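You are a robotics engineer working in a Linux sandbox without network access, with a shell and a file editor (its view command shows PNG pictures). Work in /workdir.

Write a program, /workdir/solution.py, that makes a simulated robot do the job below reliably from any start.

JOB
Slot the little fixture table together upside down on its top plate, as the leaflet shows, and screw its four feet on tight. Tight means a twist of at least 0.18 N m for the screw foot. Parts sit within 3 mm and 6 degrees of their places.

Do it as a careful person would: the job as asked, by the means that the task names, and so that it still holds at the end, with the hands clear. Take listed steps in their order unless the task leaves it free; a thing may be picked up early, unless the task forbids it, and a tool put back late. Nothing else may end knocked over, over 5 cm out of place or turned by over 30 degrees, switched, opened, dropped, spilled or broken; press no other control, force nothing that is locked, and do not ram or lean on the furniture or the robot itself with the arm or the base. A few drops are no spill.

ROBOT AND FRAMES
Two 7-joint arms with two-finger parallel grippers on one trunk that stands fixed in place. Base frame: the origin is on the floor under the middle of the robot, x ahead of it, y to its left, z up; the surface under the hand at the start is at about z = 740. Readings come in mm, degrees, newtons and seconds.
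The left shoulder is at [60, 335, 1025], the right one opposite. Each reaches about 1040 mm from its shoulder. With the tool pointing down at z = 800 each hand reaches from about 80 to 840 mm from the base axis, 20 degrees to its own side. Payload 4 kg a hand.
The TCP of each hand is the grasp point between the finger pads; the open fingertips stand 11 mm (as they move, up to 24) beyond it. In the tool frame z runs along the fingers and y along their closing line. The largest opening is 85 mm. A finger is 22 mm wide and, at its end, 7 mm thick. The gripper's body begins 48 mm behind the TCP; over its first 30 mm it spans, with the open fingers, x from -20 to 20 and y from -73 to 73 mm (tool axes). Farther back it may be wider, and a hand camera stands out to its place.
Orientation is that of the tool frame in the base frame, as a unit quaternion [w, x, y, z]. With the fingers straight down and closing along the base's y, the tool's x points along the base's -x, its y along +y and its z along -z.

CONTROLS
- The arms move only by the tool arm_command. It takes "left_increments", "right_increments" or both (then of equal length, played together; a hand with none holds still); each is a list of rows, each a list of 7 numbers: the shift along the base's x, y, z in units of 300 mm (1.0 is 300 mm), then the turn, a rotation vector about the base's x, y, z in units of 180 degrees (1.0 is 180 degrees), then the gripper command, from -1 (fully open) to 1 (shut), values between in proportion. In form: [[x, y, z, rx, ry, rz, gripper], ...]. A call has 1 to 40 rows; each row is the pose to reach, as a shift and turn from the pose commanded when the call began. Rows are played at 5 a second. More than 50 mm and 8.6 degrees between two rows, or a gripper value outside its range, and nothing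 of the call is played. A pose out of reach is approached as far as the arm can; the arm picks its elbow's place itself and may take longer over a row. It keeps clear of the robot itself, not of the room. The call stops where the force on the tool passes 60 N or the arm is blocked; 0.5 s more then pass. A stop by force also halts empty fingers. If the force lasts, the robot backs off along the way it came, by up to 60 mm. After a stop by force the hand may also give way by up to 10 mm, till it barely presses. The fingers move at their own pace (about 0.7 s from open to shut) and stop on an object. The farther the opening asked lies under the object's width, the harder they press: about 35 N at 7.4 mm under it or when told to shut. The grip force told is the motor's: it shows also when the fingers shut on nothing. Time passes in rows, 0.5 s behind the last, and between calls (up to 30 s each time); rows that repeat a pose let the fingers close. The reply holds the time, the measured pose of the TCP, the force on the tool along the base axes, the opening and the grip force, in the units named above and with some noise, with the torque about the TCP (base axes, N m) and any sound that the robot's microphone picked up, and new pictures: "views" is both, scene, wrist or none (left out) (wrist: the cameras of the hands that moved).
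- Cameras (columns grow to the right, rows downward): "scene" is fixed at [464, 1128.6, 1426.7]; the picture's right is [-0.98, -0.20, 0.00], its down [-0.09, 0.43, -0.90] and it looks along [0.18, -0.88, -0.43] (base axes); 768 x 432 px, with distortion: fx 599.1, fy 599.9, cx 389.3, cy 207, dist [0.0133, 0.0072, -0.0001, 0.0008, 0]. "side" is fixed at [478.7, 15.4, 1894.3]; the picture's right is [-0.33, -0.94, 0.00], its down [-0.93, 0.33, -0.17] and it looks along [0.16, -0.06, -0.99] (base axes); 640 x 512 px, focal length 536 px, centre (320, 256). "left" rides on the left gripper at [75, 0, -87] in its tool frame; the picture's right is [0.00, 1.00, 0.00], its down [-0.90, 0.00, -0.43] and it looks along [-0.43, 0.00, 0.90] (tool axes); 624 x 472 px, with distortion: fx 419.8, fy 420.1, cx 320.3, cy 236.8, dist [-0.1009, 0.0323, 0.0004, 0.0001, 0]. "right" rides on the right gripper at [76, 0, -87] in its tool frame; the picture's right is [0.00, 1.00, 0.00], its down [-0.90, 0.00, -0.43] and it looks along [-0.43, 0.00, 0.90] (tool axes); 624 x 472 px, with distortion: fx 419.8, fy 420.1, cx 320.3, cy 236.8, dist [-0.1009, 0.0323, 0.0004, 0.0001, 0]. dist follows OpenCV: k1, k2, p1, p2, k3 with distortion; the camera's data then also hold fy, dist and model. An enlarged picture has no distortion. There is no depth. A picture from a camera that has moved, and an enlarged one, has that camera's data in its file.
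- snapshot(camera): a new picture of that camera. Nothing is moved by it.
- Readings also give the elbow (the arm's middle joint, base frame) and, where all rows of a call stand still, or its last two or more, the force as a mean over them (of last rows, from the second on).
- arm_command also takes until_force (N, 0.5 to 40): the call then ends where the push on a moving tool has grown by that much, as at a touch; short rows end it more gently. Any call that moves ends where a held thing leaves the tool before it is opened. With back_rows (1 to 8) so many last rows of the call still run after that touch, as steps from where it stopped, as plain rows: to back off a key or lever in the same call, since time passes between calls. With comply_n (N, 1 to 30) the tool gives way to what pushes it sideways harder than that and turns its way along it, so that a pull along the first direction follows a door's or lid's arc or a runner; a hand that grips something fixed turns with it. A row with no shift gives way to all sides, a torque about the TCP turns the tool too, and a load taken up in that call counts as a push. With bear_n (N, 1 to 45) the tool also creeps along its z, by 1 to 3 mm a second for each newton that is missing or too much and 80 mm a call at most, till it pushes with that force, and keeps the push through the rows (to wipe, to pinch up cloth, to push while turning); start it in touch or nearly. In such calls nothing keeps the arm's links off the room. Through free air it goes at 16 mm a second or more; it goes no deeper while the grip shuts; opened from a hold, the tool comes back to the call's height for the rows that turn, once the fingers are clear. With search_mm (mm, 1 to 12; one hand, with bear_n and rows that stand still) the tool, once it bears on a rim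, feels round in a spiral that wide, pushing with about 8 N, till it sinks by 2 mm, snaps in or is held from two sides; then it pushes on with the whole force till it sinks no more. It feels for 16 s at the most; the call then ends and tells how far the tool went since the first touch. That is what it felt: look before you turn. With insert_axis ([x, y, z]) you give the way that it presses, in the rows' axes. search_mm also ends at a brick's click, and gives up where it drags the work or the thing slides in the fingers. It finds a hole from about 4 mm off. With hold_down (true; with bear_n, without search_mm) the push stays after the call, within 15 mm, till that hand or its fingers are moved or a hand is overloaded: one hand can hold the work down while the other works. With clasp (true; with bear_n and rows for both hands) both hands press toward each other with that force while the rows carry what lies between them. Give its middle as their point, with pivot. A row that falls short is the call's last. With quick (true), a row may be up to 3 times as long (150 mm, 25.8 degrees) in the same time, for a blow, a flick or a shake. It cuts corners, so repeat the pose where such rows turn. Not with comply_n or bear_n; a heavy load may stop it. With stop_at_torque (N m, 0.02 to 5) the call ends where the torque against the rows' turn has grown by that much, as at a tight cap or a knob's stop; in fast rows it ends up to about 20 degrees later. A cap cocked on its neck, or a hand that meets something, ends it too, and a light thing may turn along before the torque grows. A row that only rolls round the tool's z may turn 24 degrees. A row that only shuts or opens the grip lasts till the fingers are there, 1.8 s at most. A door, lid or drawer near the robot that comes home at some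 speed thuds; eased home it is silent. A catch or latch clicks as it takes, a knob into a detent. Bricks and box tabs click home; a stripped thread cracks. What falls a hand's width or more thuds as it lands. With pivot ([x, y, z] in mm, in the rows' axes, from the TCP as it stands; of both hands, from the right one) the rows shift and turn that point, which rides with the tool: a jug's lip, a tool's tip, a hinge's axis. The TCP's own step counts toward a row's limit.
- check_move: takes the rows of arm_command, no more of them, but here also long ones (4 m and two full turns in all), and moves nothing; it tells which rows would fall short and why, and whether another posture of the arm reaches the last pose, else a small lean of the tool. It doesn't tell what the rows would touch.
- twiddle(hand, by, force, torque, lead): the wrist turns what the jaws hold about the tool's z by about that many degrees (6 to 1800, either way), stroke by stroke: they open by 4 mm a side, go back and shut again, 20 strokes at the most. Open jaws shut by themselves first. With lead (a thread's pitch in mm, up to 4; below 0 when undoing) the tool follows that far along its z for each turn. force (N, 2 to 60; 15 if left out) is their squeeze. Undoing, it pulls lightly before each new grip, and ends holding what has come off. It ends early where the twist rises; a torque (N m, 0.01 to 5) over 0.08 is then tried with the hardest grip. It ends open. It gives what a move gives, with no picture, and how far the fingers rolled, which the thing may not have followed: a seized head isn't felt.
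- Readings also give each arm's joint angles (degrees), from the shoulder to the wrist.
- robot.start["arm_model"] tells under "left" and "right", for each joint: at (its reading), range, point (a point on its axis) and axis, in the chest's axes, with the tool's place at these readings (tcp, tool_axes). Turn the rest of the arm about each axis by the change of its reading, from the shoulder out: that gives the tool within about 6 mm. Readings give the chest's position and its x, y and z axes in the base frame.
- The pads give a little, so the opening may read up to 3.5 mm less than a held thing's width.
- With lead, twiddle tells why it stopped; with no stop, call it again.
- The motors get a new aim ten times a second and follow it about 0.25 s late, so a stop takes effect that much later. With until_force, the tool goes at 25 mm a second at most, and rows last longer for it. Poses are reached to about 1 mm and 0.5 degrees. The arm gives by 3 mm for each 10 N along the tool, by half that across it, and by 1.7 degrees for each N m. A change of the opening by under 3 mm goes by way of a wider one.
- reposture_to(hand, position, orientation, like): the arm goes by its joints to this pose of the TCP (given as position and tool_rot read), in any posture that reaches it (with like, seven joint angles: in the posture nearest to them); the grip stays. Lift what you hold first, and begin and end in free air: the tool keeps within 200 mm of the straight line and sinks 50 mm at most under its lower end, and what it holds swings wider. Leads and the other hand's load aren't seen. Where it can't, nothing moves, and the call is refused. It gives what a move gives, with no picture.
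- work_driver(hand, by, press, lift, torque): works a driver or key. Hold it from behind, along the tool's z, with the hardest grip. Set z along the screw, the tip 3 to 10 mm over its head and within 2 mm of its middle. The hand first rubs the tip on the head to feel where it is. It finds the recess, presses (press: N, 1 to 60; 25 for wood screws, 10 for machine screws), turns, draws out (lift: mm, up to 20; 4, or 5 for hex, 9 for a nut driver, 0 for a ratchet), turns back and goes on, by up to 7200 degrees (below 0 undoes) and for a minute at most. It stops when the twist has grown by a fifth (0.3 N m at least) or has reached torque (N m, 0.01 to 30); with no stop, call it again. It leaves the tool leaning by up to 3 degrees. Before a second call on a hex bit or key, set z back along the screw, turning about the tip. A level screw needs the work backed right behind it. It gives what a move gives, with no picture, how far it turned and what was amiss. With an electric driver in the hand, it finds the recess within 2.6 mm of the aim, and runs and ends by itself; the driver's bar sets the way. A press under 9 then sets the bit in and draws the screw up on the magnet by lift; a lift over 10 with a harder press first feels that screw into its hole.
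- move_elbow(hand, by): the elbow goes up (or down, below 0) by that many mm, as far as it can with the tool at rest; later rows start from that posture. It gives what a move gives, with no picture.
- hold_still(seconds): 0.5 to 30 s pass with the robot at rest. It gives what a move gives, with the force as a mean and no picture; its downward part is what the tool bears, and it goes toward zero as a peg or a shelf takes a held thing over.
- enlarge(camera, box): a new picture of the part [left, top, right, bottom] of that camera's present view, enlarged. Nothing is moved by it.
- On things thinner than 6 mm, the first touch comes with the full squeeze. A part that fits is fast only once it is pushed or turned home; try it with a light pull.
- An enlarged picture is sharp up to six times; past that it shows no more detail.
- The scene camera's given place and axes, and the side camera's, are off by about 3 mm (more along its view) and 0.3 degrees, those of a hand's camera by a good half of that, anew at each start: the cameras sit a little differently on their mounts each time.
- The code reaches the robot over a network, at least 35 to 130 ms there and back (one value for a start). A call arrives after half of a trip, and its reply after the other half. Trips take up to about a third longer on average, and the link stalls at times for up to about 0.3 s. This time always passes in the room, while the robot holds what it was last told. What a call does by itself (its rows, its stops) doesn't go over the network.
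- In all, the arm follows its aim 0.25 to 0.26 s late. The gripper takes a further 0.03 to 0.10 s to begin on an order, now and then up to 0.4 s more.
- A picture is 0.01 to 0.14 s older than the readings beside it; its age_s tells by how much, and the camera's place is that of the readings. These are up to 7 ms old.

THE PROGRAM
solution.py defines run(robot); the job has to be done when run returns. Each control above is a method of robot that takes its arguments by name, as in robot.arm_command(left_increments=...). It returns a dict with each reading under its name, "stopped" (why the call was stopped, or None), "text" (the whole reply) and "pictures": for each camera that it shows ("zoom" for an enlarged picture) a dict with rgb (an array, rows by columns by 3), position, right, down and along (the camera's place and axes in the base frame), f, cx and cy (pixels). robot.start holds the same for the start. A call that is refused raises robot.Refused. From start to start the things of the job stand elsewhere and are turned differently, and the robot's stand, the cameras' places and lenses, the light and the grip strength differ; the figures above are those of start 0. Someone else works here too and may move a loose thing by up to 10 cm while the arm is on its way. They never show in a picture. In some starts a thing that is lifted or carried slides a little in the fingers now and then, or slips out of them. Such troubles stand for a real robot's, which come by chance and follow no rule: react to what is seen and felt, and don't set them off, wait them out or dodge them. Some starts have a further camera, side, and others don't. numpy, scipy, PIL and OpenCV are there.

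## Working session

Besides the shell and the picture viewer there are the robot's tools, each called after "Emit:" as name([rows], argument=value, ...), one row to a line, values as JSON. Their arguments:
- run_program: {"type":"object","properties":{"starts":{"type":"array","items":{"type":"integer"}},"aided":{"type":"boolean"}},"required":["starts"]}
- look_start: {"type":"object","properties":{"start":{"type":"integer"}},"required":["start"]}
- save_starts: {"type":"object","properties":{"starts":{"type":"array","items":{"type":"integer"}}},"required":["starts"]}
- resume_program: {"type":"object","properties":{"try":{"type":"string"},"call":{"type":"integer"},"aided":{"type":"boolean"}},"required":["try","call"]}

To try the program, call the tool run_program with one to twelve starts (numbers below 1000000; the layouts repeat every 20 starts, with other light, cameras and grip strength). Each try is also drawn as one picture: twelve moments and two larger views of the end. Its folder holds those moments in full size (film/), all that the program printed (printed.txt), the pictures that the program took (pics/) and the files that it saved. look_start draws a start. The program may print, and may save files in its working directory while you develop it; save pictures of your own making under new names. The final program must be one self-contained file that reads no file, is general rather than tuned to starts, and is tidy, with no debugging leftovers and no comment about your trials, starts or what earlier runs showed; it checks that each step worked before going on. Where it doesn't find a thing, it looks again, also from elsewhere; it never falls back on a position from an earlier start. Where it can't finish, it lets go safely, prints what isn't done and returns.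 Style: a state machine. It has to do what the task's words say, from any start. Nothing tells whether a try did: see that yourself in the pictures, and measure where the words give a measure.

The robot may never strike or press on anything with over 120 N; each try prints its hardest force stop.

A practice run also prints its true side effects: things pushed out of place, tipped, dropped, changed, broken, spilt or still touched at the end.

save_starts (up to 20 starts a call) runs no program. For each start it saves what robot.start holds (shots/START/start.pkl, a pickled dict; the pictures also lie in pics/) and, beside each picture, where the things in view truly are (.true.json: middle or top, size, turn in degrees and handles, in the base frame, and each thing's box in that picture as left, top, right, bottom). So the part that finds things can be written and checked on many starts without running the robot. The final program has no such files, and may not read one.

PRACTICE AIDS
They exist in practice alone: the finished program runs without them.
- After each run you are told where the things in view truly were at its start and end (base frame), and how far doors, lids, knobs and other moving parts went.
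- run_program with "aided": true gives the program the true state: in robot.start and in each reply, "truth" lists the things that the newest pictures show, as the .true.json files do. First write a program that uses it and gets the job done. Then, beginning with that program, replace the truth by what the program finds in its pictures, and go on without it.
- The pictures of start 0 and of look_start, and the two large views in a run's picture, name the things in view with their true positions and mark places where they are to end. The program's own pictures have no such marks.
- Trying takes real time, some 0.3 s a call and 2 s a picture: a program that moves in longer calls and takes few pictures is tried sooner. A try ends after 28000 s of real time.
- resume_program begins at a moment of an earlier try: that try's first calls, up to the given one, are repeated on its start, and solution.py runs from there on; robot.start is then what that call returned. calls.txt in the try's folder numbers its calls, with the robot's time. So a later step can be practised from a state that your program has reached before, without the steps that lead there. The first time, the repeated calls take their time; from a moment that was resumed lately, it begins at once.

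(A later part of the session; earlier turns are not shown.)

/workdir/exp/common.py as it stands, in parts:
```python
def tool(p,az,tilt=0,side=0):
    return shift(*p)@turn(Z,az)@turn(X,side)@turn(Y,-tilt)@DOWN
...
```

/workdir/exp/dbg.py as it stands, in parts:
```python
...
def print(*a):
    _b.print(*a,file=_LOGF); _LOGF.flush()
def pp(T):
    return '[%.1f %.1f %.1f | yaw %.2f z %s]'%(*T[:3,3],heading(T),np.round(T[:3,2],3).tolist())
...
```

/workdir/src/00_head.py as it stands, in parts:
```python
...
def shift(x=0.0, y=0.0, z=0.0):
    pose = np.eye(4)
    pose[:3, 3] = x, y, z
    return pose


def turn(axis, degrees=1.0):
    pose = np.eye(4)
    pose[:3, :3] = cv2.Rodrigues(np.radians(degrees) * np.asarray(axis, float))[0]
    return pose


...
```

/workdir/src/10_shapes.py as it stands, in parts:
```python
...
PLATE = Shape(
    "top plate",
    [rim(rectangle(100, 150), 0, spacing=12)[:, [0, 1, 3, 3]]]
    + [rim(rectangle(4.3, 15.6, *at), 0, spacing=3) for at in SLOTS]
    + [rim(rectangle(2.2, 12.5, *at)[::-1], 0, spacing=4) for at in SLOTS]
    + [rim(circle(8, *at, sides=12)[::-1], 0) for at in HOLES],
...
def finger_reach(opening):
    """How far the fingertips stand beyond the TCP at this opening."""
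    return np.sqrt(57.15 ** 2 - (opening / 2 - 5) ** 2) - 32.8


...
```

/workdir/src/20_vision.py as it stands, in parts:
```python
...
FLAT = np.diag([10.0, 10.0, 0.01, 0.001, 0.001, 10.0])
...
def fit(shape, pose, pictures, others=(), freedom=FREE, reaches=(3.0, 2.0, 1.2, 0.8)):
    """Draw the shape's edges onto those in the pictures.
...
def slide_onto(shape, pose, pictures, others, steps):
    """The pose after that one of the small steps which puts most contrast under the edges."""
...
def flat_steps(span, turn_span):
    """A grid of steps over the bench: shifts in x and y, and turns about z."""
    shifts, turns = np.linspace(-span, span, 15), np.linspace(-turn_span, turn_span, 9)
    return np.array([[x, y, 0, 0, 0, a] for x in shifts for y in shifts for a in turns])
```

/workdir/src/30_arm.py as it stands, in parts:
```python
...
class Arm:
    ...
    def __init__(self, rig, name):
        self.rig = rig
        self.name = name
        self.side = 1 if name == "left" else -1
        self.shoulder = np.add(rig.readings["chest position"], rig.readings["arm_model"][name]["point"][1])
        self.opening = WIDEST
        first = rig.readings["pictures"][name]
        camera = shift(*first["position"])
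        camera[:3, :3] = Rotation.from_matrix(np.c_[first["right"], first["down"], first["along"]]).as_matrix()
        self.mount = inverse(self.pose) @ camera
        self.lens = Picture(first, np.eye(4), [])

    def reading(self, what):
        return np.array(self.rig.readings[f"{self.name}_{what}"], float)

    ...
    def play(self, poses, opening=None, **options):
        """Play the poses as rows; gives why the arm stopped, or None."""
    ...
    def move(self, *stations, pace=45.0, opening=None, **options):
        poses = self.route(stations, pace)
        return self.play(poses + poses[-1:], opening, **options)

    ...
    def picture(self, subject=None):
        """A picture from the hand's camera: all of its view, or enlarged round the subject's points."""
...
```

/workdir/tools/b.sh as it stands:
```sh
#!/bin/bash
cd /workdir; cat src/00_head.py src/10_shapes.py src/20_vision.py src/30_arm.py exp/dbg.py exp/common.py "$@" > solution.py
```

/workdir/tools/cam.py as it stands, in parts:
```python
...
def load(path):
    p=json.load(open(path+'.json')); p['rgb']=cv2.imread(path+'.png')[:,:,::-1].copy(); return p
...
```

View /workdir/v/a.png

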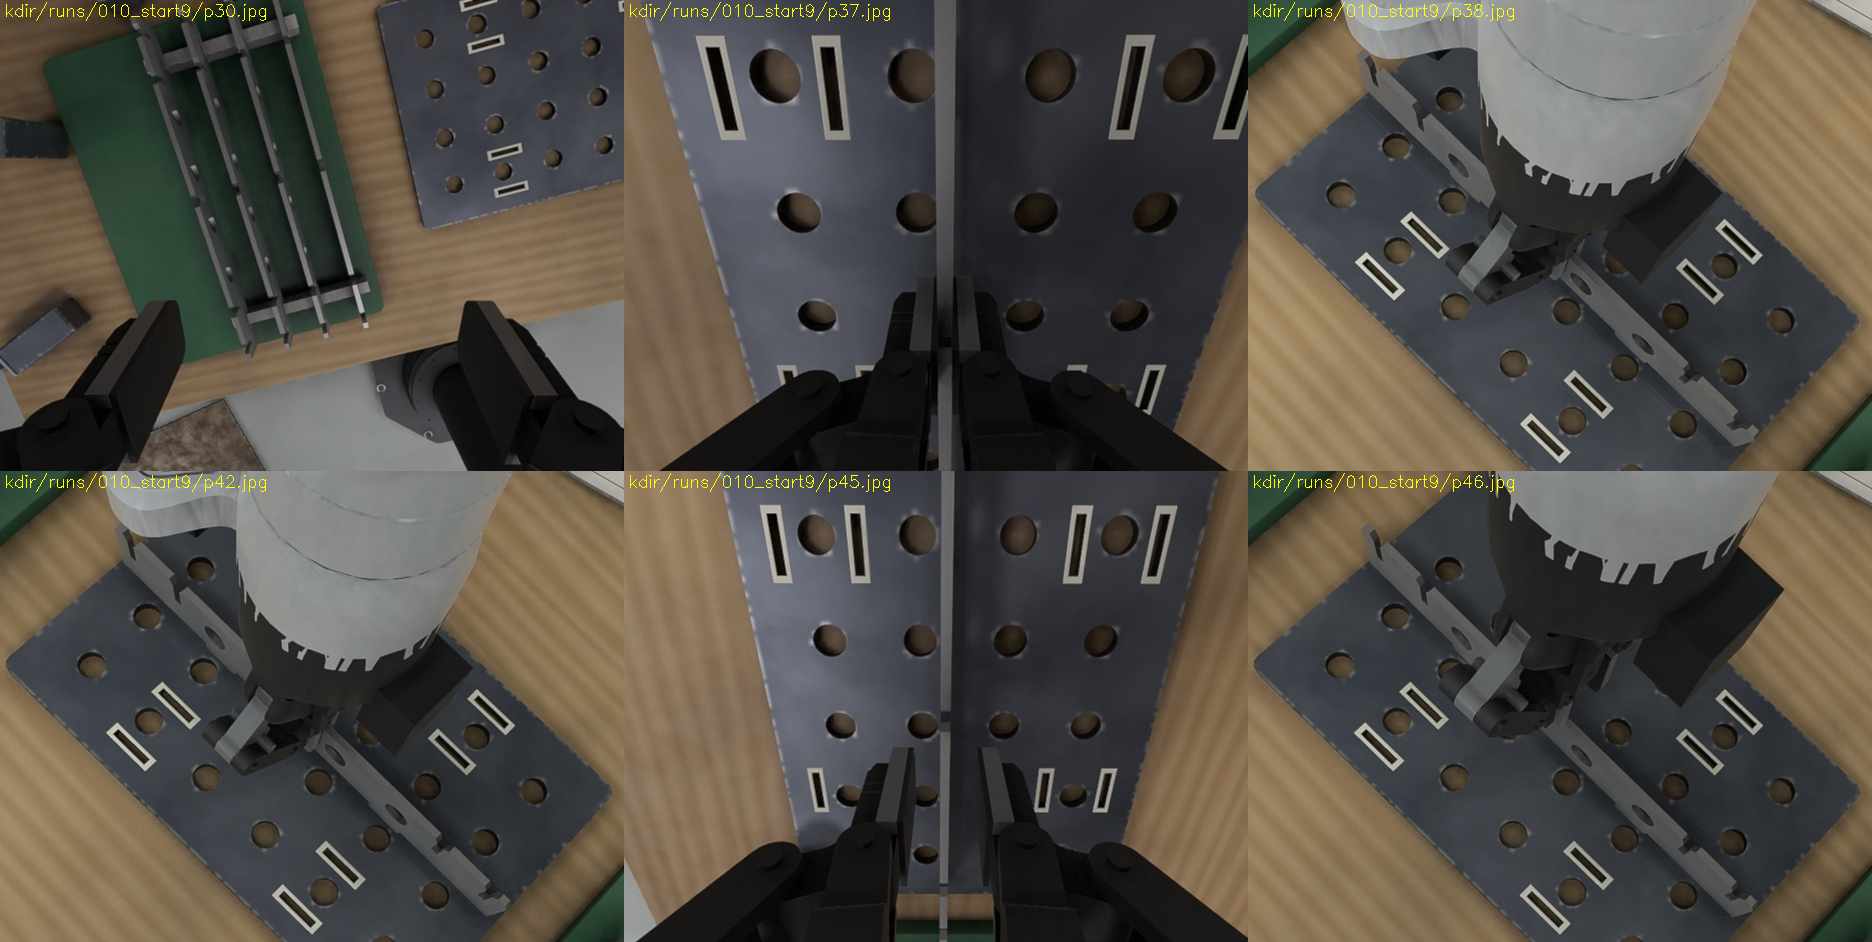

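```bash
cd /workdir; cat >> exp/common.py <<'E'
def mounts(rig,run):
    for A,m in zip(rig.arms,_pickle.load(open('/workdir/runs/%s/mounts.pkl'%run,'rb'))): A.mount=m; A.opening=A.width if A.reading('finger_force')<3 else 0
def findplate(pics,guess):
    best=(None,-1)
    for dx in range(-130,11,14):
      for a in (-5,0,5):
        p=slide_onto(PLATE,shift(dx)@guess@turn(Z,a),pics,[],flat_steps(8,3)); r=fit(PLATE,p,pics,[],FLAT)
        if r[1]>best[1]: best=r
    print('plate',pp(best[0]),best[1]); return best[0]
E
cat > exp/e3.py <<'E'
def main(rig):
    L,R=rig.arms; mounts(rig,'010_start9'); plate=shift(700.5,-10,746)
    T=plate@tool([-60,0,finger_reach(85)],0,0)
    R.move(shift(0,0,40)@T,shift(0,0,3)@T,opening=85)
    R.play([R.pose]*4,bear_n=30)
    T=R.pose
    R.play([shift(-2*k)@T for k in range(1,11)],bear_n=30)
    R.move(shift(0,0,120)@R.pose)
    plate=findplate([R.picture()],plate)
    tip=shift(11,0,-finger_reach(70))
    hook=lambda dx,dz: plate@tool([100+dx,0,dz],180,-25)@tip
    R.move(hook(6,90),opening=70); R.move(hook(6,3)); R.move(hook(6,-12),pace=2,until_force=6)
    T=R.pose
    R.play([T]*3+[shift(-3*k)@T for k in range(1,11)],bear_n=12)
    T=R.pose
    R.play([shift(-4*k)@T for k in range(1,16)],bear_n=12)
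    R.move(shift(2,0,0)@R.pose,shift(2,0,140)@R.pose)
    plate=findplate([R.picture()],plate)
E
tools/b.sh exp/e3.py
```

```text
(no output)
```

Emit:
resume_program(try="010_start9", call=18)

```text
start 9: the program ran to its end; ended at 36 s after 0 calls; force stops 0; side effects: none; picture: runs/011_start9/film.png
truly, at the start (base frame, mm): long rib middle [682.0, 323.0, 775.0], turned 1.0 degrees; long rib middle [683.0, 288.0, 775.0], turned 1.0 degrees; long rib middle [684.0, 253.0, 775.0], turned 1.0 degrees; long rib middle [684.0, 218.0, 775.0], turned 1.0 degrees; cross rib middle [635.0, -215.0, 774.0], turned 0.0 degrees; cross rib middle [635.0, -250.0, 774.0], turned 0.0 degrees; cross rib middle [635.0, -285.0, 774.0], turned 0.0 degrees; cross rib middle [635.0, -320.0, 774.0], turned 0.0 degrees; cross rib middle [635.0, -355.0, 774.0], turned 0.0 degrees; stub leg middle [768.0, 451.0, 789.0], turned -24.0 degrees; stub leg middle [530.0, 449.0, 789.0], turned -59.0 degrees; stub leg middle [592.0, 528.0, 755.0], turned -158.0 degrees; stub leg middle [902.0, 345.0, 755.0], turned -179.0 degrees; tie bar middle [773.0, -285.0, 762.0], turned -90.0 degrees; tie bar middle [827.0, -285.0, 762.0], turned -90.0 degrees; screw foot middle [656.0, -487.0, 749.0], turned 81.0 degrees
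truly, at the end (base frame, mm): long rib middle [682.0, 323.0, 775.0], turned 1.0 degrees; long rib middle [683.0, 288.0, 775.0], turned 1.0 degrees; long rib middle [684.0, 253.0, 775.0], turned 1.0 degrees; long rib middle [684.0, 218.0, 775.0], turned 1.0 degrees; cross rib middle [635.0, -215.0, 774.0], turned 0.0 degrees; cross rib middle [635.0, -250.0, 774.0], turned 0.0 degrees; cross rib middle [635.0, -285.0, 774.0], turned 0.0 degrees; cross rib middle [635.0, -320.0, 774.0], turned 0.0 degrees; cross rib middle [635.0, -355.0, 774.0], turned 0.0 degrees; stub leg middle [768.0, 451.0, 789.0], turned -24.0 degrees; stub leg middle [530.0, 449.0, 789.0], turned -59.0 degrees; stub leg middle [592.0, 528.0, 755.0], turned -158.0 degrees; stub leg middle [902.0, 345.0, 755.0], turned -179.0 degrees; tie bar middle [773.0, -285.0, 762.0], turned -90.0 degrees; tie bar middle [827.0, -285.0, 762.0], turned -90.0 degrees; screw foot middle [656.0, -487.0, 749.0], turned 81.0 degrees
```

```bash
cd /workdir; d=$(tools/last); grep -v picture $d/log.txt
```

```text
Traceback (most recent call last):
  File "solution.py", line 622, in run
    try: main(Rig(robot))
              ~~~^^^^^^^
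  File "solution.py", line 437, in __init__
    self.arms = (Arm(self, "left"), Arm(self, "right"))
                 ~~~^^^^^^^^^^^^^^
  File "solution.py", line 457, in __init__
KeyError: 'left'
```

```bash
cd /workdir; sed -i 's/first = rig.readings\["pictures"\]\[name\]/first = rig.robot.snapshot(camera=name)["pictures"][name]/' src/30_arm.py; sed -i 's/_N=\[0\]/_N=[2]/' exp/dbg.py; tools/b.sh exp/e3.py
```

```text
(no output)
```

Emit:
resume_program(try="010_start9", call=18)

```text
start 9: the program ran to its end; ended at 68 s after 14 calls; force stops 0; side effects: none; picture: runs/012_start9/film.png
truly, at the start (base frame, mm): long rib middle [682.0, 323.0, 775.0], turned 1.0 degrees; long rib middle [683.0, 288.0, 775.0], turned 1.0 degrees; long rib middle [684.0, 253.0, 775.0], turned 1.0 degrees; long rib middle [684.0, 218.0, 775.0], turned 1.0 degrees; cross rib middle [635.0, -215.0, 774.0], turned 0.0 degrees; cross rib middle [635.0, -250.0, 774.0], turned 0.0 degrees; cross rib middle [635.0, -285.0, 774.0], turned 0.0 degrees; cross rib middle [635.0, -320.0, 774.0], turned 0.0 degrees; cross rib middle [635.0, -355.0, 774.0], turned 0.0 degrees; stub leg middle [768.0, 451.0, 789.0], turned -24.0 degrees; stub leg middle [530.0, 449.0, 789.0], turned -59.0 degrees; stub leg middle [592.0, 528.0, 755.0], turned -158.0 degrees; stub leg middle [902.0, 345.0, 755.0], turned -179.0 degrees; tie bar middle [773.0, -285.0, 762.0], turned -90.0 degrees; tie bar middle [827.0, -285.0, 762.0], turned -90.0 degrees; screw foot middle [656.0, -487.0, 749.0], turned 81.0 degrees
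truly, at the end (base frame, mm): long rib middle [682.0, 323.0, 775.0], turned 1.0 degrees; long rib middle [683.0, 288.0, 775.0], turned 1.0 degrees; long rib middle [684.0, 253.0, 775.0], turned 1.0 degrees; long rib middle [684.0, 218.0, 775.0], turned 1.0 degrees; cross rib middle [635.0, -215.0, 774.0], turned 0.0 degrees; cross rib middle [635.0, -250.0, 774.0], turned 0.0 degrees; cross rib middle [635.0, -285.0, 774.0], turned 0.0 degrees; cross rib middle [635.0, -320.0, 774.0], turned 0.0 degrees; cross rib middle [635.0, -355.0, 774.0], turned 0.0 degrees; stub leg middle [768.0, 451.0, 789.0], turned -24.0 degrees; stub leg middle [530.0, 449.0, 789.0], turned -59.0 degrees; stub leg middle [592.0, 528.0, 755.0], turned -158.0 degrees; stub leg middle [902.0, 345.0, 755.0], turned -179.0 degrees; tie bar middle [773.0, -285.0, 762.0], turned -90.0 degrees; tie bar middle [827.0, -285.0, 762.0], turned -90.0 degrees; screw foot middle [656.0, -487.0, 749.0], turned 81.0 degrees
```

```bash
cd /workdir; d=$(tools/last); grep -v picture $d/log.txt
```

```text
   #3 r t42/8 n=27 [641.4, -10.6, 758.5] F [0.3, -0.8, 0.5] T [-0.01, 0.0, 0.02] w 85.1 0.1
   #4 r t44/10 n=4 bear_n=30 [641.9, -9.3, 756.5] F [-10.1, -5.2, 26.6] T [-0.4, 0.26, 0.01] w 85.9 1.1
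   #5 r t46/13 n=10 bear_n=30 [638.8, -11.0, 756.1] F [13.3, -1.5, 28.9] T [0.0, 0.19, 0.09] w 86.8 1.6
   #6 r t48/14 n=4 [623.7, -10.2, 850.2] F [0.9, 0.5, -0.7] T [0.04, 0.01, 0.02] w 85.4 0.0
plate [699.7 -10.0 746.0 | yaw -0.12 z [0.0, -0.0, 1.0]] 0.9243297
   #8 r t55/21 n=27 [806.9, -10.8, 854.6] F [0.3, 0.3, 0.4] T [0.01, 0.0, -0.03] w 70.3 0.0
   #9 r t56/22 n=3 [811.1, -8.9, 768.1] F [-0.2, -0.6, 0.2] T [-0.02, 0.0, 0.0] w 70.3 0.1
   #10 r t59/24 n=9 until_force=6 [808.5, -10.7, 759.4] F [0.0, -0.3, 1.0] T [-0.03, 0.02, 0.02] w 70.3 0.4 stopped in row 9 (right hand): touch
   #11 r t62/26 n=13 bear_n=12 [804.0, -11.3, 758.9] F [15.6, -0.4, 14.4] T [-0.19, -0.13, 0.17] w 71.6 2.0
   #12 r t66/33 n=15 bear_n=12 [756.2, -10.5, 759.3] F [0.1, 0.0, 1.7] T [-0.05, 0.03, -0.01] w 70.7 0.0 stops so far: 1 stopped in row 15 (right hand): the arm was blocked (hand on something outside); the commanded pose is now the measured one
   #13 r t68/34 n=6 [758.3, -11.7, 898.6] F [0.2, -0.8, 0.6] T [-0.02, 0.02, 0.03] w 70.1 0.1 stops so far: 1
plate [650.8 -7.7 746.0 | yaw -1.00 z [0.0, -0.0, 1.0]] 0.9311445
```

```bash
cd /workdir && ls && wc -l src/* exp/* tools/*
```

```text
exp
pics
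runs
shots
solution.py
src
start0
tools
v
   71 src/00_head.py
  226 src/10_shapes.py
  120 src/20_vision.py
  144 src/30_arm.py
   47 exp/arm0.py
   52 exp/ba.py
   41 exp/common.py
   30 exp/dbg.py
   18 exp/e1.py
   23 exp/e2.py
   18 exp/e3.py
   17 exp/pnp.py
    2 tools/b.sh
   22 tools/cam.py
   25 tools/h0.py
    2 tools/last
   15 tools/mont.py
  873 total
```

```bash
cd /workdir && cat src/00_head.py src/10_shapes.py
```

```text
"""Slot the fixture table together on its top plate and screw its four feet on.

Units are mm, degrees and newtons.  A pose is a 4 x 4 matrix in the robot's base frame.
"""
import itertools

import cv2
import numpy as np
from scipy import ndimage, optimize
from scipy.spatial.transform import Rotation

X, Y, Z = np.eye(3)


# ---------------------------------------------------------------- poses

def shift(x=0.0, y=0.0, z=0.0):
    pose = np.eye(4)
    pose[:3, 3] = x, y, z
    return pose


def turn(axis, degrees=1.0):
    pose = np.eye(4)
    pose[:3, :3] = cv2.Rodrigues(np.radians(degrees) * np.asarray(axis, float))[0]
    return pose


def inverse(pose):
    return np.linalg.inv(pose)


def carry(pose, points):
    """Points of a pose's own frame in the frame outside; a stack of poses gives a stack."""
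    points = np.asarray(points, float)
    origin = pose[..., :3, 3] if points.ndim == 1 else pose[..., None, :3, 3]
    return points @ np.swapaxes(pose[..., :3, :3], -1, -2) + origin


def nudged(pose, step):
    """The pose shifted by step[:3] and turned about its origin by the vector step[3:]."""
    moved = turn(step[3:6]) @ pose
    moved[:3, 3] = pose[:3, 3] + step[:3]
    return moved


def step_between(start, end):
    rotation = Rotation.from_matrix(end[:3, :3] @ start[:3, :3].T)
    return np.r_[end[:3, 3] - start[:3, 3], rotation.as_rotvec(degrees=True)]


def heading(pose):
    return np.degrees(np.arctan2(pose[1, 0], pose[0, 0]))


def unit(vector):
    return vector / np.maximum(np.linalg.norm(vector, axis=-1, keepdims=True), 1e-12)


def length(vector):
    return np.linalg.norm(vector, axis=-1)


def angle_between(a, b):
    return np.degrees(np.arccos(np.clip(np.sum(unit(a) * unit(b), axis=-1), -1, 1)))


def wrapped(degrees, period=360.0):
    return (degrees + period / 2) % period - period / 2


# ---------------------------------------------------------------- shapes

def rectangle(half_x, half_y, x=0.0, y=0.0):
    return np.array([[-1, -1], [1, -1], [1, 1], [-1, 1]]) * [half_x, half_y] + [x, y]


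def circle(radius, x=0.0, y=0.0, sides=24):
    angles = np.arange(sides) * 2 * np.pi / sides
    return np.c_[np.cos(angles), np.sin(angles)] * radius / np.cos(np.pi / sides) + [x, y]


def rim(outline, z, facing=1, spacing=5.0):
    """Edge samples round a level face, which lies to the left of its outline.

    A sample is a point, the edge's direction and the normals of the two faces that meet there.
    """
    samples = []
    corners = np.c_[outline, np.full(len(outline), z)]
    for start, end in zip(corners, np.roll(corners, -1, axis=0)):
        count = max(1, round(length(end - start) / spacing))
        along = unit(end - start)
        for share in (np.arange(count) + 0.5) / count:
            samples.append([start + share * (end - start), along, np.cross(along, Z), facing * Z])
    return np.array(samples)


def prism(outline, low, high, spacing=5.0):
    """Edge samples of an outline drawn out along z."""
    walls = unit(np.cross(np.c_[np.roll(outline, -1, axis=0) - outline, np.zeros(len(outline))], Z))
    count = max(1, round((high - low) / spacing))
    uprights = [[[*corner, low + (high - low) * (k + 0.5) / count], Z, before, after]
                for corner, before, after in zip(outline, np.roll(walls, 1, axis=0), walls)
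                for k in range(count)]
    return np.concatenate([rim(outline, high, 1, spacing), rim(outline, low, -1, spacing), uprights])


def rib_edges(outline, holes):
    """Edge samples of a rib that stands on its edge, from its outline in x and z."""
    edges = [prism(np.array(outline, float), -2, 2, 4.0)]
    edges += [rim(circle(8, x, sides=16)[::-1], 2 * side, side)[:, [0, 1, 3, 3]]
              for x in holes for side in (1, -1)]
    return [np.concatenate(edges) @ turn(X, 90)[:3, :3].T]


def notched_side(half_length, notches):
    """A rib's notched side, as its lower side from left to right."""
    notch = np.array([[-4.8, -18], [-2.3, -14], [-2.3, 0.3], [2.3, 0.3], [2.3, -14], [4.8, -18]])
    return np.vstack([[-half_length, -14], [2.5 - half_length, -18],
                      *[notch + [x, 0] for x in notches],
                      [half_length - 2.5, -18], [half_length, -14]])


def block(half_x, half_y, low, high, x=0.0, y=0.0, rounding=0.0):
    """A box, as its middle, its half sizes and the radius of its upright edges."""
    return [x, y, (low + high) / 2, half_x, half_y, (high - low) / 2, rounding]


def peg(radius, low, high, x=0.0, y=0.0):
    return block(radius, radius, low, high, x, y, radius)


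def skin_of(blocks, spacing):
    """Points that cover the surface of the blocks."""
    skin = []
    for box in np.asarray(blocks, float):
        half, rounding = box[3:6], box[6]
        ticks = [np.linspace(-h, h, int(np.ceil(2 * h / spacing)) + 1) for h in half]
        points = np.stack(np.meshgrid(*ticks), axis=-1).reshape(-1, 3)
        points = points[np.any(np.abs(points) > half - 1e-6, axis=1)]
        core = np.clip(points[:, :2], rounding - half[:2], half[:2] - rounding)
        out = points[:, :2] - core
        points[:, :2] = core + unit(out) * np.minimum(length(out), rounding)[:, None]
        skin.append(points + box[:3])
    return np.concatenate(skin)


class Shape:
    """A kind of rigid thing: edge samples for the cameras, and blocks for keeping clear of it."""

    def __init__(self, name, edges, blocks):
        self.name = name
        self.edges = np.concatenate(edges) if edges else np.zeros((0, 4, 3))
        bend = angle_between(self.edges[:, 2], self.edges[:, 3])
        self.smooth = (bend > 1) & (bend < 25)
        self.blocks = np.array(blocks, float)
        self.low = (self.blocks[:, :3] - self.blocks[:, 3:6]).min(axis=0)
        self.high = (self.blocks[:, :3] + self.blocks[:, 3:6]).max(axis=0)

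    def facing(self, eyes, chosen=slice(None)):
        """Which edge samples show from these places, given in the shape's own frame."""
        edges = self.edges[chosen]
        first, second = (eyes @ edges[:, k].T > np.sum(edges[:, 0] * edges[:, k], axis=1)
                         for k in (2, 3))
        return np.where(self.smooth[chosen], first ^ second, first | second)


class Thing:
    """A shape at a pose."""

    def __init__(self, shape, pose):
        self.shape = shape
        self.pose = pose

    @property
    def middle(self):
        return self.pose[:3, 3]

    def distance(self, points, limit=30.0):
        """How far the points lie from the thing (below 0 inside it), up to the limit."""
        local = carry(inverse(self.pose), points)
        result = np.full(local.shape[:-1], float(limit))
        near = np.all((local > self.shape.low - limit) & (local < self.shape.high + limit), axis=-1)
        if near.any():
            boxes = self.shape.blocks
            out = np.abs(local[near][:, None] - boxes[:, :3]) - boxes[:, 3:6]
            flat = out[..., :2] + boxes[:, 6:]
            side = length(np.maximum(flat, 0)) + np.minimum(flat.max(axis=-1), 0) - boxes[:, 6]
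            gaps = (np.hypot(np.maximum(side, 0), np.maximum(out[..., 2], 0))
                    + np.minimum(np.maximum(side, out[..., 2]), 0))
            result[near] = np.minimum(gaps.min(axis=1), limit)
        return result

    def hides(self, eye, points):
        """Whether the thing stands between the eye and each point."""
        back = inverse(self.pose)
        eye = carry(back, eye)
        rays = carry(back, points) - eye
        rays[np.abs(rays) < 1e-9] = 1e-9
        boxes = self.shape.blocks
        half = boxes[:, 3:6] - 0.1 - boxes[:, 6:] * [0.3, 0.3, 0]
        first = (boxes[:, :3] - half - eye) / rays[:, None]
        second = (boxes[:, :3] + half - eye) / rays[:, None]
        enter = np.minimum(first, second).max(axis=-1)
        leave = np.maximum(first, second).min(axis=-1)
        return np.any((enter < leave) & (leave > 0) & (enter < 1 - 0.5 / length(rays)[:, None]), axis=1)


LONG_RIB_X = (82.5, 47.5, -47.5, -82.5)
CROSS_RIB_Y = (-132.5, -97.5, 0.0, 97.5, 132.5)
CORNERS = ((65, -115), (65, 115), (-65, -115), (-65, 115))
SLOTS = list(itertools.product(LONG_RIB_X, (-65.4, 65.4)))
HOLES = list(itertools.product((-64.5, -21.5, 21.5, 64.5), (-115, -69, -23, 23, 69, 115)))
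TAB = np.array([[-12, -18], [-12, -21.7], [-10.2, -23.5], [10.2, -23.5], [12, -21.7], [12, -18]])

PLATE = Shape(
    "top plate",
    [rim(rectangle(100, 150), 0, spacing=12)[:, [0, 1, 3, 3]]]
    + [rim(rectangle(4.3, 15.6, *at), 0, spacing=3) for at in SLOTS]
    + [rim(rectangle(2.2, 12.5, *at)[::-1], 0, spacing=4) for at in SLOTS]
    + [rim(circle(8, *at, sides=12)[::-1], 0) for at in HOLES],
    [block(100, 150, -6, 0)])
LONG_RIB = Shape(
    "long rib",
    rib_edges([[-144, -18], *TAB - [65, 0], *TAB + [65, 0], [144, -18],
               *-notched_side(144, CROSS_RIB_Y)], (-69, -23, 23, 69)),
    [block(144, 2, -18, -0.3), block(12, 2, -23.5, -18, -65), block(12, 2, -23.5, -18, 65)]
    + [block(half, 2, -0.3, 18, side * x) for side in (-1, 1)
       for x, half in ((48.75, 46.45), (115, 15.2), (139.4, 4.6))])
CROSS_RIB = Shape(
    "cross rib",
    rib_edges([*notched_side(94, LONG_RIB_X[::-1]), [94, 18], [-94, 18]], (-21.5, 21.5)),
    [block(94, 2, 0.3, 18), block(45.2, 2, -18, 0.3)]
    + [block(half, 2, -18, 0.3, side * x) for side in (-1, 1) for x, half in ((65, 15.2), (89.4, 4.6))])
LEG = Shape(
    "stub leg",
    [prism(rectangle(15, 15), -40, 40), prism(circle(4), 40, 58, 4.0)],
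    [block(15, 15, -40, 40), peg(4, 40, 58)])
BAR = Shape(
    "tie bar",
    [prism(np.array([[-74, -12], [74, -12], [78, -8], [78, 8], [74, 12], [-74, 12], [-78, 8],
                     [-78, -8]], float), -3, 3)]
    + [rim(circle(4.75, x, sides=16)[::-1], 3 * side, side)[:, [0, 1, 3, 3]]
       for x in (-65, 65) for side in (1, -1)],
    [block(78, 12, -3, 3, rounding=5)])
FOOT = Shape(
    "screw foot",
    [prism(circle(9), -10, -6), prism(circle(16.7, sides=32), -6, 6, 3.0), rim(circle(15, sides=32), 9)],
    [peg(9, -10, -6), peg(17, -6, 6), peg(15, 6, 9)])
LONG_RACK = Shape(
    "long rib rack",
    [rim(rectangle(150, 115), 0, spacing=10)],
    [block(150, 115, -12, 0)] + [block(5, 62.5, 0, 20, x, -42.5) for x in (-120, 120)])
CROSS_RACK = Shape(
    "cross rib rack",
    [rim(rectangle(160, 128), 0, spacing=10)],
    [block(160, 128, -12, 0)] + [block(5, 80, 0, 16, x, 35) for x in (-120, 10)]
    + [peg(3, 0, 13, x, -100) for x in (-105, -35, 35, 105)]
    + [block(17, 4, 0, 7, x, y) for x in (83, 137) for y in (-10, 80)])


def finger_reach(opening):
    """How far the fingertips stand beyond the TCP at this opening."""
    return np.sqrt(57.15 ** 2 - (opening / 2 - 5) ** 2) - 32.8


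def finger_blocks(opening):
    tip, inner = finger_reach(opening), opening / 2
    return [block(half, (outer - start) / 2, tip - high, tip - low, 0, side * (inner + (outer + start) / 2))
            for side in (-1, 1)
            for half, start, outer, low, high in ((11, 0, 7.5, 0, 6), (11, 0, 14, 6, 39),
                                                  (18, 1, 33, 39, 62))]


HAND_BODY = [block(20, 70, -92, -48), peg(42, -310, -92), block(22, 20, -125, -78, 80),
             block(22, 46, -175, -122, 60), block(12, 20, -125, -78, -44)]


def hand_shape(opening):
    return Shape("hand", [], finger_blocks(opening) + HAND_BODY[:2])


def hand_skin(opening):
    fingers = finger_blocks(opening)
    return np.concatenate([skin_of(fingers[0:2] + fingers[3:5], 7.5), skin_of(fingers[2::3], 12.0),
                           skin_of(HAND_BODY, 24.0)])


def clearance(skin, poses, obstacles, limit=30.0):
    """For each pose, the least distance between the skin at that pose and the obstacles."""
    points = carry(poses, skin)
    gaps = np.full(points.shape[:-2], float(limit))
    for thing in obstacles:
        gaps = np.minimum(gaps, thing.distance(points, limit).min(axis=-1))
    return gaps
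```

```bash
cd /workdir && cat src/20_vision.py src/30_arm.py
```

```text
# ---------------------------------------------------------------- pictures and edge fitting

FLAT = np.diag([10.0, 10.0, 0.01, 0.001, 0.001, 10.0])
FREE = np.diag([10.0, 10.0, 10.0, 10.0, 10.0, 10.0])


class Picture:
    """An undistorted picture, with its camera's pose and the hands that may be in it."""

    def __init__(self, data, pose, hands):
        self.rgb = data["rgb"]
        self.focal = data["f"]
        self.centre = np.array([data["cx"], data["cy"]]) - 0.5
        self.pose = pose
        self.hands = hands
        smooth = cv2.GaussianBlur(self.rgb.astype(np.float32), (0, 0), 0.7)
        self.tones = np.log(smooth + 20.0)

    @property
    def eye(self):
        return self.pose[:3, 3]

    def project(self, points):
        local = (points - self.eye) @ self.pose[:3, :3]
        return local[..., :2] / np.maximum(local[..., 2:], 1.0) * self.focal + self.centre

    def shows(self, points, things=()):
        """Whether each point lies in the picture, with no hand and none of the things before it."""
        pixels = self.project(points)
        shown = np.all((pixels > 3) & (pixels < np.array(self.rgb.shape[1::-1]) - 4), axis=1)
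        for thing in (*self.hands, *things):
            if shown.any():
                shown[shown] = ~thing.hides(self.eye, points[shown])
        return shown

    def sample(self, image, points):
        """The image's values at a two-dimensional array of points."""
        pixels = self.project(points).astype(np.float32)
        return cv2.remap(image, pixels, None, cv2.INTER_LINEAR, borderMode=cv2.BORDER_REPLICATE)

    def edges_shown(self, thing, others):
        """The thing's edge samples that the picture should show, in the thing's own frame."""
        eye = carry(inverse(thing.pose), self.eye)
        edges = thing.shape.edges[thing.shape.facing(eye)]
        edges = edges[np.abs(np.sum(unit(edges[:, 0] - eye) * edges[:, 1], axis=1)) < 0.96]
        return edges[self.shows(carry(thing.pose, edges[:, 0]), [thing, *others])]

    def contrast_across(self, edges, pose, reach):
        """Contrast along a short line across each edge sample: (offsets, directions, contrasts)."""
        points, along = carry(pose, edges[:, 0]), edges[:, 1] @ pose[:3, :3].T
        across = unit(np.cross(along, points - self.eye))
        pixel = max(np.median(length(points - self.eye)) / self.focal, reach / 16)
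        steps = int(np.ceil(max(reach / pixel, 1.5) * 2)) + 2
        offsets = np.arange(-steps, steps + 1) * pixel / 2
        lines = points[:, None] + offsets[:, None] * across[:, None]
        tones = sum(self.sample(self.tones, lines + k * along[:, None]) for k in (-0.8, 0, 0.8)) / 3
        return offsets[2:-2], across, length(tones[:, 4:] - tones[:, :-4])

    def nearest_edges(self, edges, pose, reach):
        """Where the picture's edges lie beside the samples: (directions, offsets, strengths)."""
        offsets, across, contrast = self.contrast_across(edges, pose, reach)
        before, here, after = contrast[:, :-2], contrast[:, 1:-1], contrast[:, 2:]
        strength = np.where((here >= before) & (here > after), here ** 2 / (here ** 2 + 0.1 ** 2), 0)
        best = np.argmax(strength * np.exp(-(offsets[1:-1] / offsets[-1]) ** 2), axis=1)
        before, here, after, strength = (values[np.arange(len(best)), best]
                                         for values in (before, here, after, strength))
        fine = np.clip((after - before) / np.maximum(4 * here - 2 * before - 2 * after, 1e-6), -0.5, 0.5)
        return across, offsets[best + 1] + fine * (offsets[1] - offsets[0]), strength


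def fit(shape, pose, pictures, others=(), freedom=FREE, reaches=(3.0, 2.0, 1.2, 0.8)):
    """Draw the shape's edges onto those in the pictures.

    Each row of freedom is a step (shift, turn) that the pose may well be off by.  Gives the pose,
    and the share of the edges that are found where that pose has them.
    """
    start, amounts, support = pose, np.zeros(len(freedom)), 0.0
    for reach in reaches:
        rows, gaps, weights, slack = [], [], [], []
        for picture in pictures:
            edges = picture.edges_shown(Thing(shape, pose), others)
            if len(edges):
                across, offsets, strength = picture.nearest_edges(edges, pose, reach)
                arms = edges[:, 0] @ pose[:3, :3].T
                rows.append(np.c_[across, np.radians(np.cross(arms, across))] @ freedom.T)
                gaps.append(offsets + rows[-1] @ amounts)
                weights.append(strength)
                slack.append(np.full(len(edges), 0.6 + 0.6 * length(pose[:3, 3] - picture.eye) / picture.focal))
        if sum(map(len, gaps)) < 10:
            return pose, 0.0
        rows, gaps, weights, slack = map(np.concatenate, (rows, gaps, weights, slack))
        for scale in (1.0, 0.6, 0.4, 0.3, 0.3):
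            trust = weights / (1 + ((gaps - rows @ amounts) / (scale * reach)) ** 2) ** 2
            amounts = np.linalg.solve((rows.T * trust) @ rows + np.eye(len(freedom)), (rows.T * trust) @ gaps)
        pose = nudged(start, amounts @ freedom)
        support = np.mean(weights * (np.abs(gaps - rows @ amounts) < slack))
    return pose, support


def slide_onto(shape, pose, pictures, others, steps):
    """The pose after that one of the small steps which puts most contrast under the edges."""
    scores = np.zeros(len(steps))
    for picture in pictures:
        edges = picture.edges_shown(Thing(shape, pose), others)
        if len(edges):
            arms = edges[:, 0] @ pose[:3, :3].T
            reach = length(steps[:, :3]).max() + np.radians(length(steps[:, 3:]).max()) * length(arms).max()
            offsets, across, contrast = picture.contrast_across(edges, pose, reach)
            moves = steps @ np.c_[across, np.radians(np.cross(arms, across))].T
            index = np.clip(np.rint((moves - offsets[0]) / (offsets[1] - offsets[0])), 0, len(offsets) - 1)
            scores += (contrast / (contrast + 0.3))[np.arange(len(edges)), index.astype(int)].sum(axis=1)
    return nudged(pose, steps[np.argmax(scores - 1e-3 * length(steps))])


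def flat_steps(span, turn_span):
    """A grid of steps over the bench: shifts in x and y, and turns about z."""
    shifts, turns = np.linspace(-span, span, 15), np.linspace(-turn_span, turn_span, 9)
    return np.array([[x, y, 0, 0, 0, a] for x in shifts for y in shifts for a in turns])


# ---------------------------------------------------------------- the arms

UPPER_ARM, FOREARM, WRIST_TO_TCP = 420.8, 314.4, 309.5
LONGEST_STRETCH = 727.0
WIDEST = 85.0
DOWN = turn(Y, 180)
ROW_UNITS = np.array([300.0, 300.0, 300.0, 180.0, 180.0, 180.0])


class Setback(Exception):
    """A step went otherwise than meant; the job looks round and takes it up again."""


class Rig:
    """The robot with its newest readings."""

    def __init__(self, robot):
        self.robot = robot
        self.readings = robot.start
        self.arms = (Arm(self, "left"), Arm(self, "right"))

    def call(self, control, **arguments):
        """Run a control that moves; gives why it was stopped, or None."""
        try:
            self.readings = getattr(self.robot, control)(**arguments)
        except self.robot.Refused as refusal:
            raise Setback(f"{control} was refused: {refusal}") from None
        return self.readings["stopped"]


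class Arm:
    """One arm: its readings, its reach, its moves and its camera."""

    def __init__(self, rig, name):
        self.rig = rig
        self.name = name
        self.side = 1 if name == "left" else -1
        self.shoulder = np.add(rig.readings["chest position"], rig.readings["arm_model"][name]["point"][1])
        self.opening = WIDEST
        first = rig.robot.snapshot(camera=name)["pictures"][name]
        camera = shift(*first["position"])
        camera[:3, :3] = Rotation.from_matrix(np.c_[first["right"], first["down"], first["along"]]).as_matrix()
        self.mount = inverse(self.pose) @ camera
        self.lens = Picture(first, np.eye(4), [])

    def reading(self, what):
        return np.array(self.rig.readings[f"{self.name}_{what}"], float)

    @property
    def other(self):
        return self.rig.arms[self.side > 0]

    @property
    def pose(self):
        pose = shift(*self.reading("position"))
        pose[:3, :3] = Rotation.from_quat(np.roll(self.reading("tool_rot"), -1)).as_matrix()
        return pose

    @property
    def width(self):
        return float(self.reading("grip_width"))

    def posture(self, poses):
        """About how the arm stands at these poses: shoulder to wrist, the wrist's bend and its roll."""
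        span = poses[..., :3, 3] - WRIST_TO_TCP * poses[..., :3, 2] - self.shoulder
        stretch = np.clip(length(span), 200, UPPER_ARM + FOREARM - 1)[..., None]
        ahead = (UPPER_ARM ** 2 - FOREARM ** 2 + stretch ** 2) / (2 * stretch)
        out = unit(np.cross(Z, span))
        elbow_way = 0.92 * np.cross(unit(span), out) + 0.39 * self.side * out
        forearm = (stretch - ahead) * unit(span) - np.sqrt(UPPER_ARM ** 2 - ahead ** 2) * elbow_way
        x, y, z = np.moveaxis(np.einsum("...i,...ij->...j", forearm, poses[..., :3, :3]), -1, 0)
        return length(span), np.degrees(np.arctan2(np.hypot(x, y), z)), -self.side * np.degrees(np.arctan2(y, x))

    def reaches(self, poses, spare=0.0):
        stretch, bend, roll = self.posture(poses)
        return (stretch > 300) & (stretch < LONGEST_STRETCH - spare) & (bend > 18) & (bend < 110) & (abs(roll) < 150)

    def within_reach(self, pose):
        """The pose, leaned about the TCP by as much as the arm needs to get there."""
        axis = unit(np.cross(pose[:3, 2], pose[:3, 3] - self.shoulder))
        for lean in range(60):
            leaned = nudged(pose, np.r_[0, 0, 0, lean * axis])
            stretch, bend, _ = self.posture(leaned)
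            if stretch < LONGEST_STRETCH + 4 and bend < 114:
                break
        return leaned

    def route(self, stations, pace=45.0, start=None):
        """Rows' poses through the stations, rolling the way round that the wrist allows."""
        roll = self.reading("joint angles")[6] if start is None else self.posture(start)[2]
        start = self.pose if start is None else start
        poses = []
        for end in stations:
            swing = unit(np.cross(start[:3, 2], end[:3, 2])) * angle_between(start[:3, 2], end[:3, 2])
            twist = heading(inverse(turn(swing) @ start) @ end)
            if abs(twist) > 10:
                wanted = self.side * (self.posture(end)[2] - roll)
                twist = wanted + wrapped(twist - wanted)
            step = np.r_[end[:3, 3] - start[:3, 3], swing]
            count = int(max(length(step[:3]) / pace, np.hypot(length(swing), twist) / min(7.0, pace))) + 1
            poses += [nudged(start, step * k / count) @ turn(Z, twist * k / count) for k in range(1, count + 1)]
            start, roll = end, self.posture(end)[2]
        return poses

    def play(self, poses, opening=None, **options):
        """Play the poses as rows; gives why the arm stopped, or None."""
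        if opening is not None:
            self.opening = opening
        grip = float(np.clip(1 - 2 * self.opening / WIDEST, -1, 1))
        poses = list(poses)
        while poses:
            start = last = self.pose
            rows = []
            while poses and len(rows) < 40:
                step = step_between(last, poses[0])
                excess = max(length(step[:3]) / 49.0, length(step[3:]) / 8.4)
                last = nudged(last, step / np.ceil(excess)) if excess > 1 else poses.pop(0)
                rows.append([*(step_between(start, last) / ROW_UNITS).tolist(), grip])
            stopped = self.rig.call("arm_command", **{f"{self.name}_increments": rows}, **options)
            if stopped:
                return stopped
        return None

    def move(self, *stations, pace=45.0, opening=None, **options):
        poses = self.route(stations, pace)
        return self.play(poses + poses[-1:], opening, **options)

    def grip(self, opening):
        self.play([self.pose] * 2, opening)

    def picture(self, subject=None):
        """A picture from the hand's camera: all of its view, or enlarged round the subject's points."""
        camera = self.pose @ self.mount
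        size = np.array(self.lens.rgb.shape[1::-1])
        middle, share = size / 2, 1.0
        if subject is not None:
            pixels = np.clip(self.lens.project(carry(inverse(camera), subject)), 0, size)
            share = np.clip(np.max(np.ptp(pixels, axis=0) / size), 0.18, 1.0)
            middle = np.clip((pixels.min(axis=0) + pixels.max(axis=0)) / 2, share * size / 2, size - share * size / 2)
        box = np.rint(np.r_[middle - share * size / 2, middle + share * size / 2]).astype(int).tolist()
        data = self.rig.robot.enlarge(camera=self.name, box=box)["pictures"]["zoom"]
        return Picture(data, camera, [Thing(hand_shape(arm.width), arm.pose) for arm in (self, self.other)])
```

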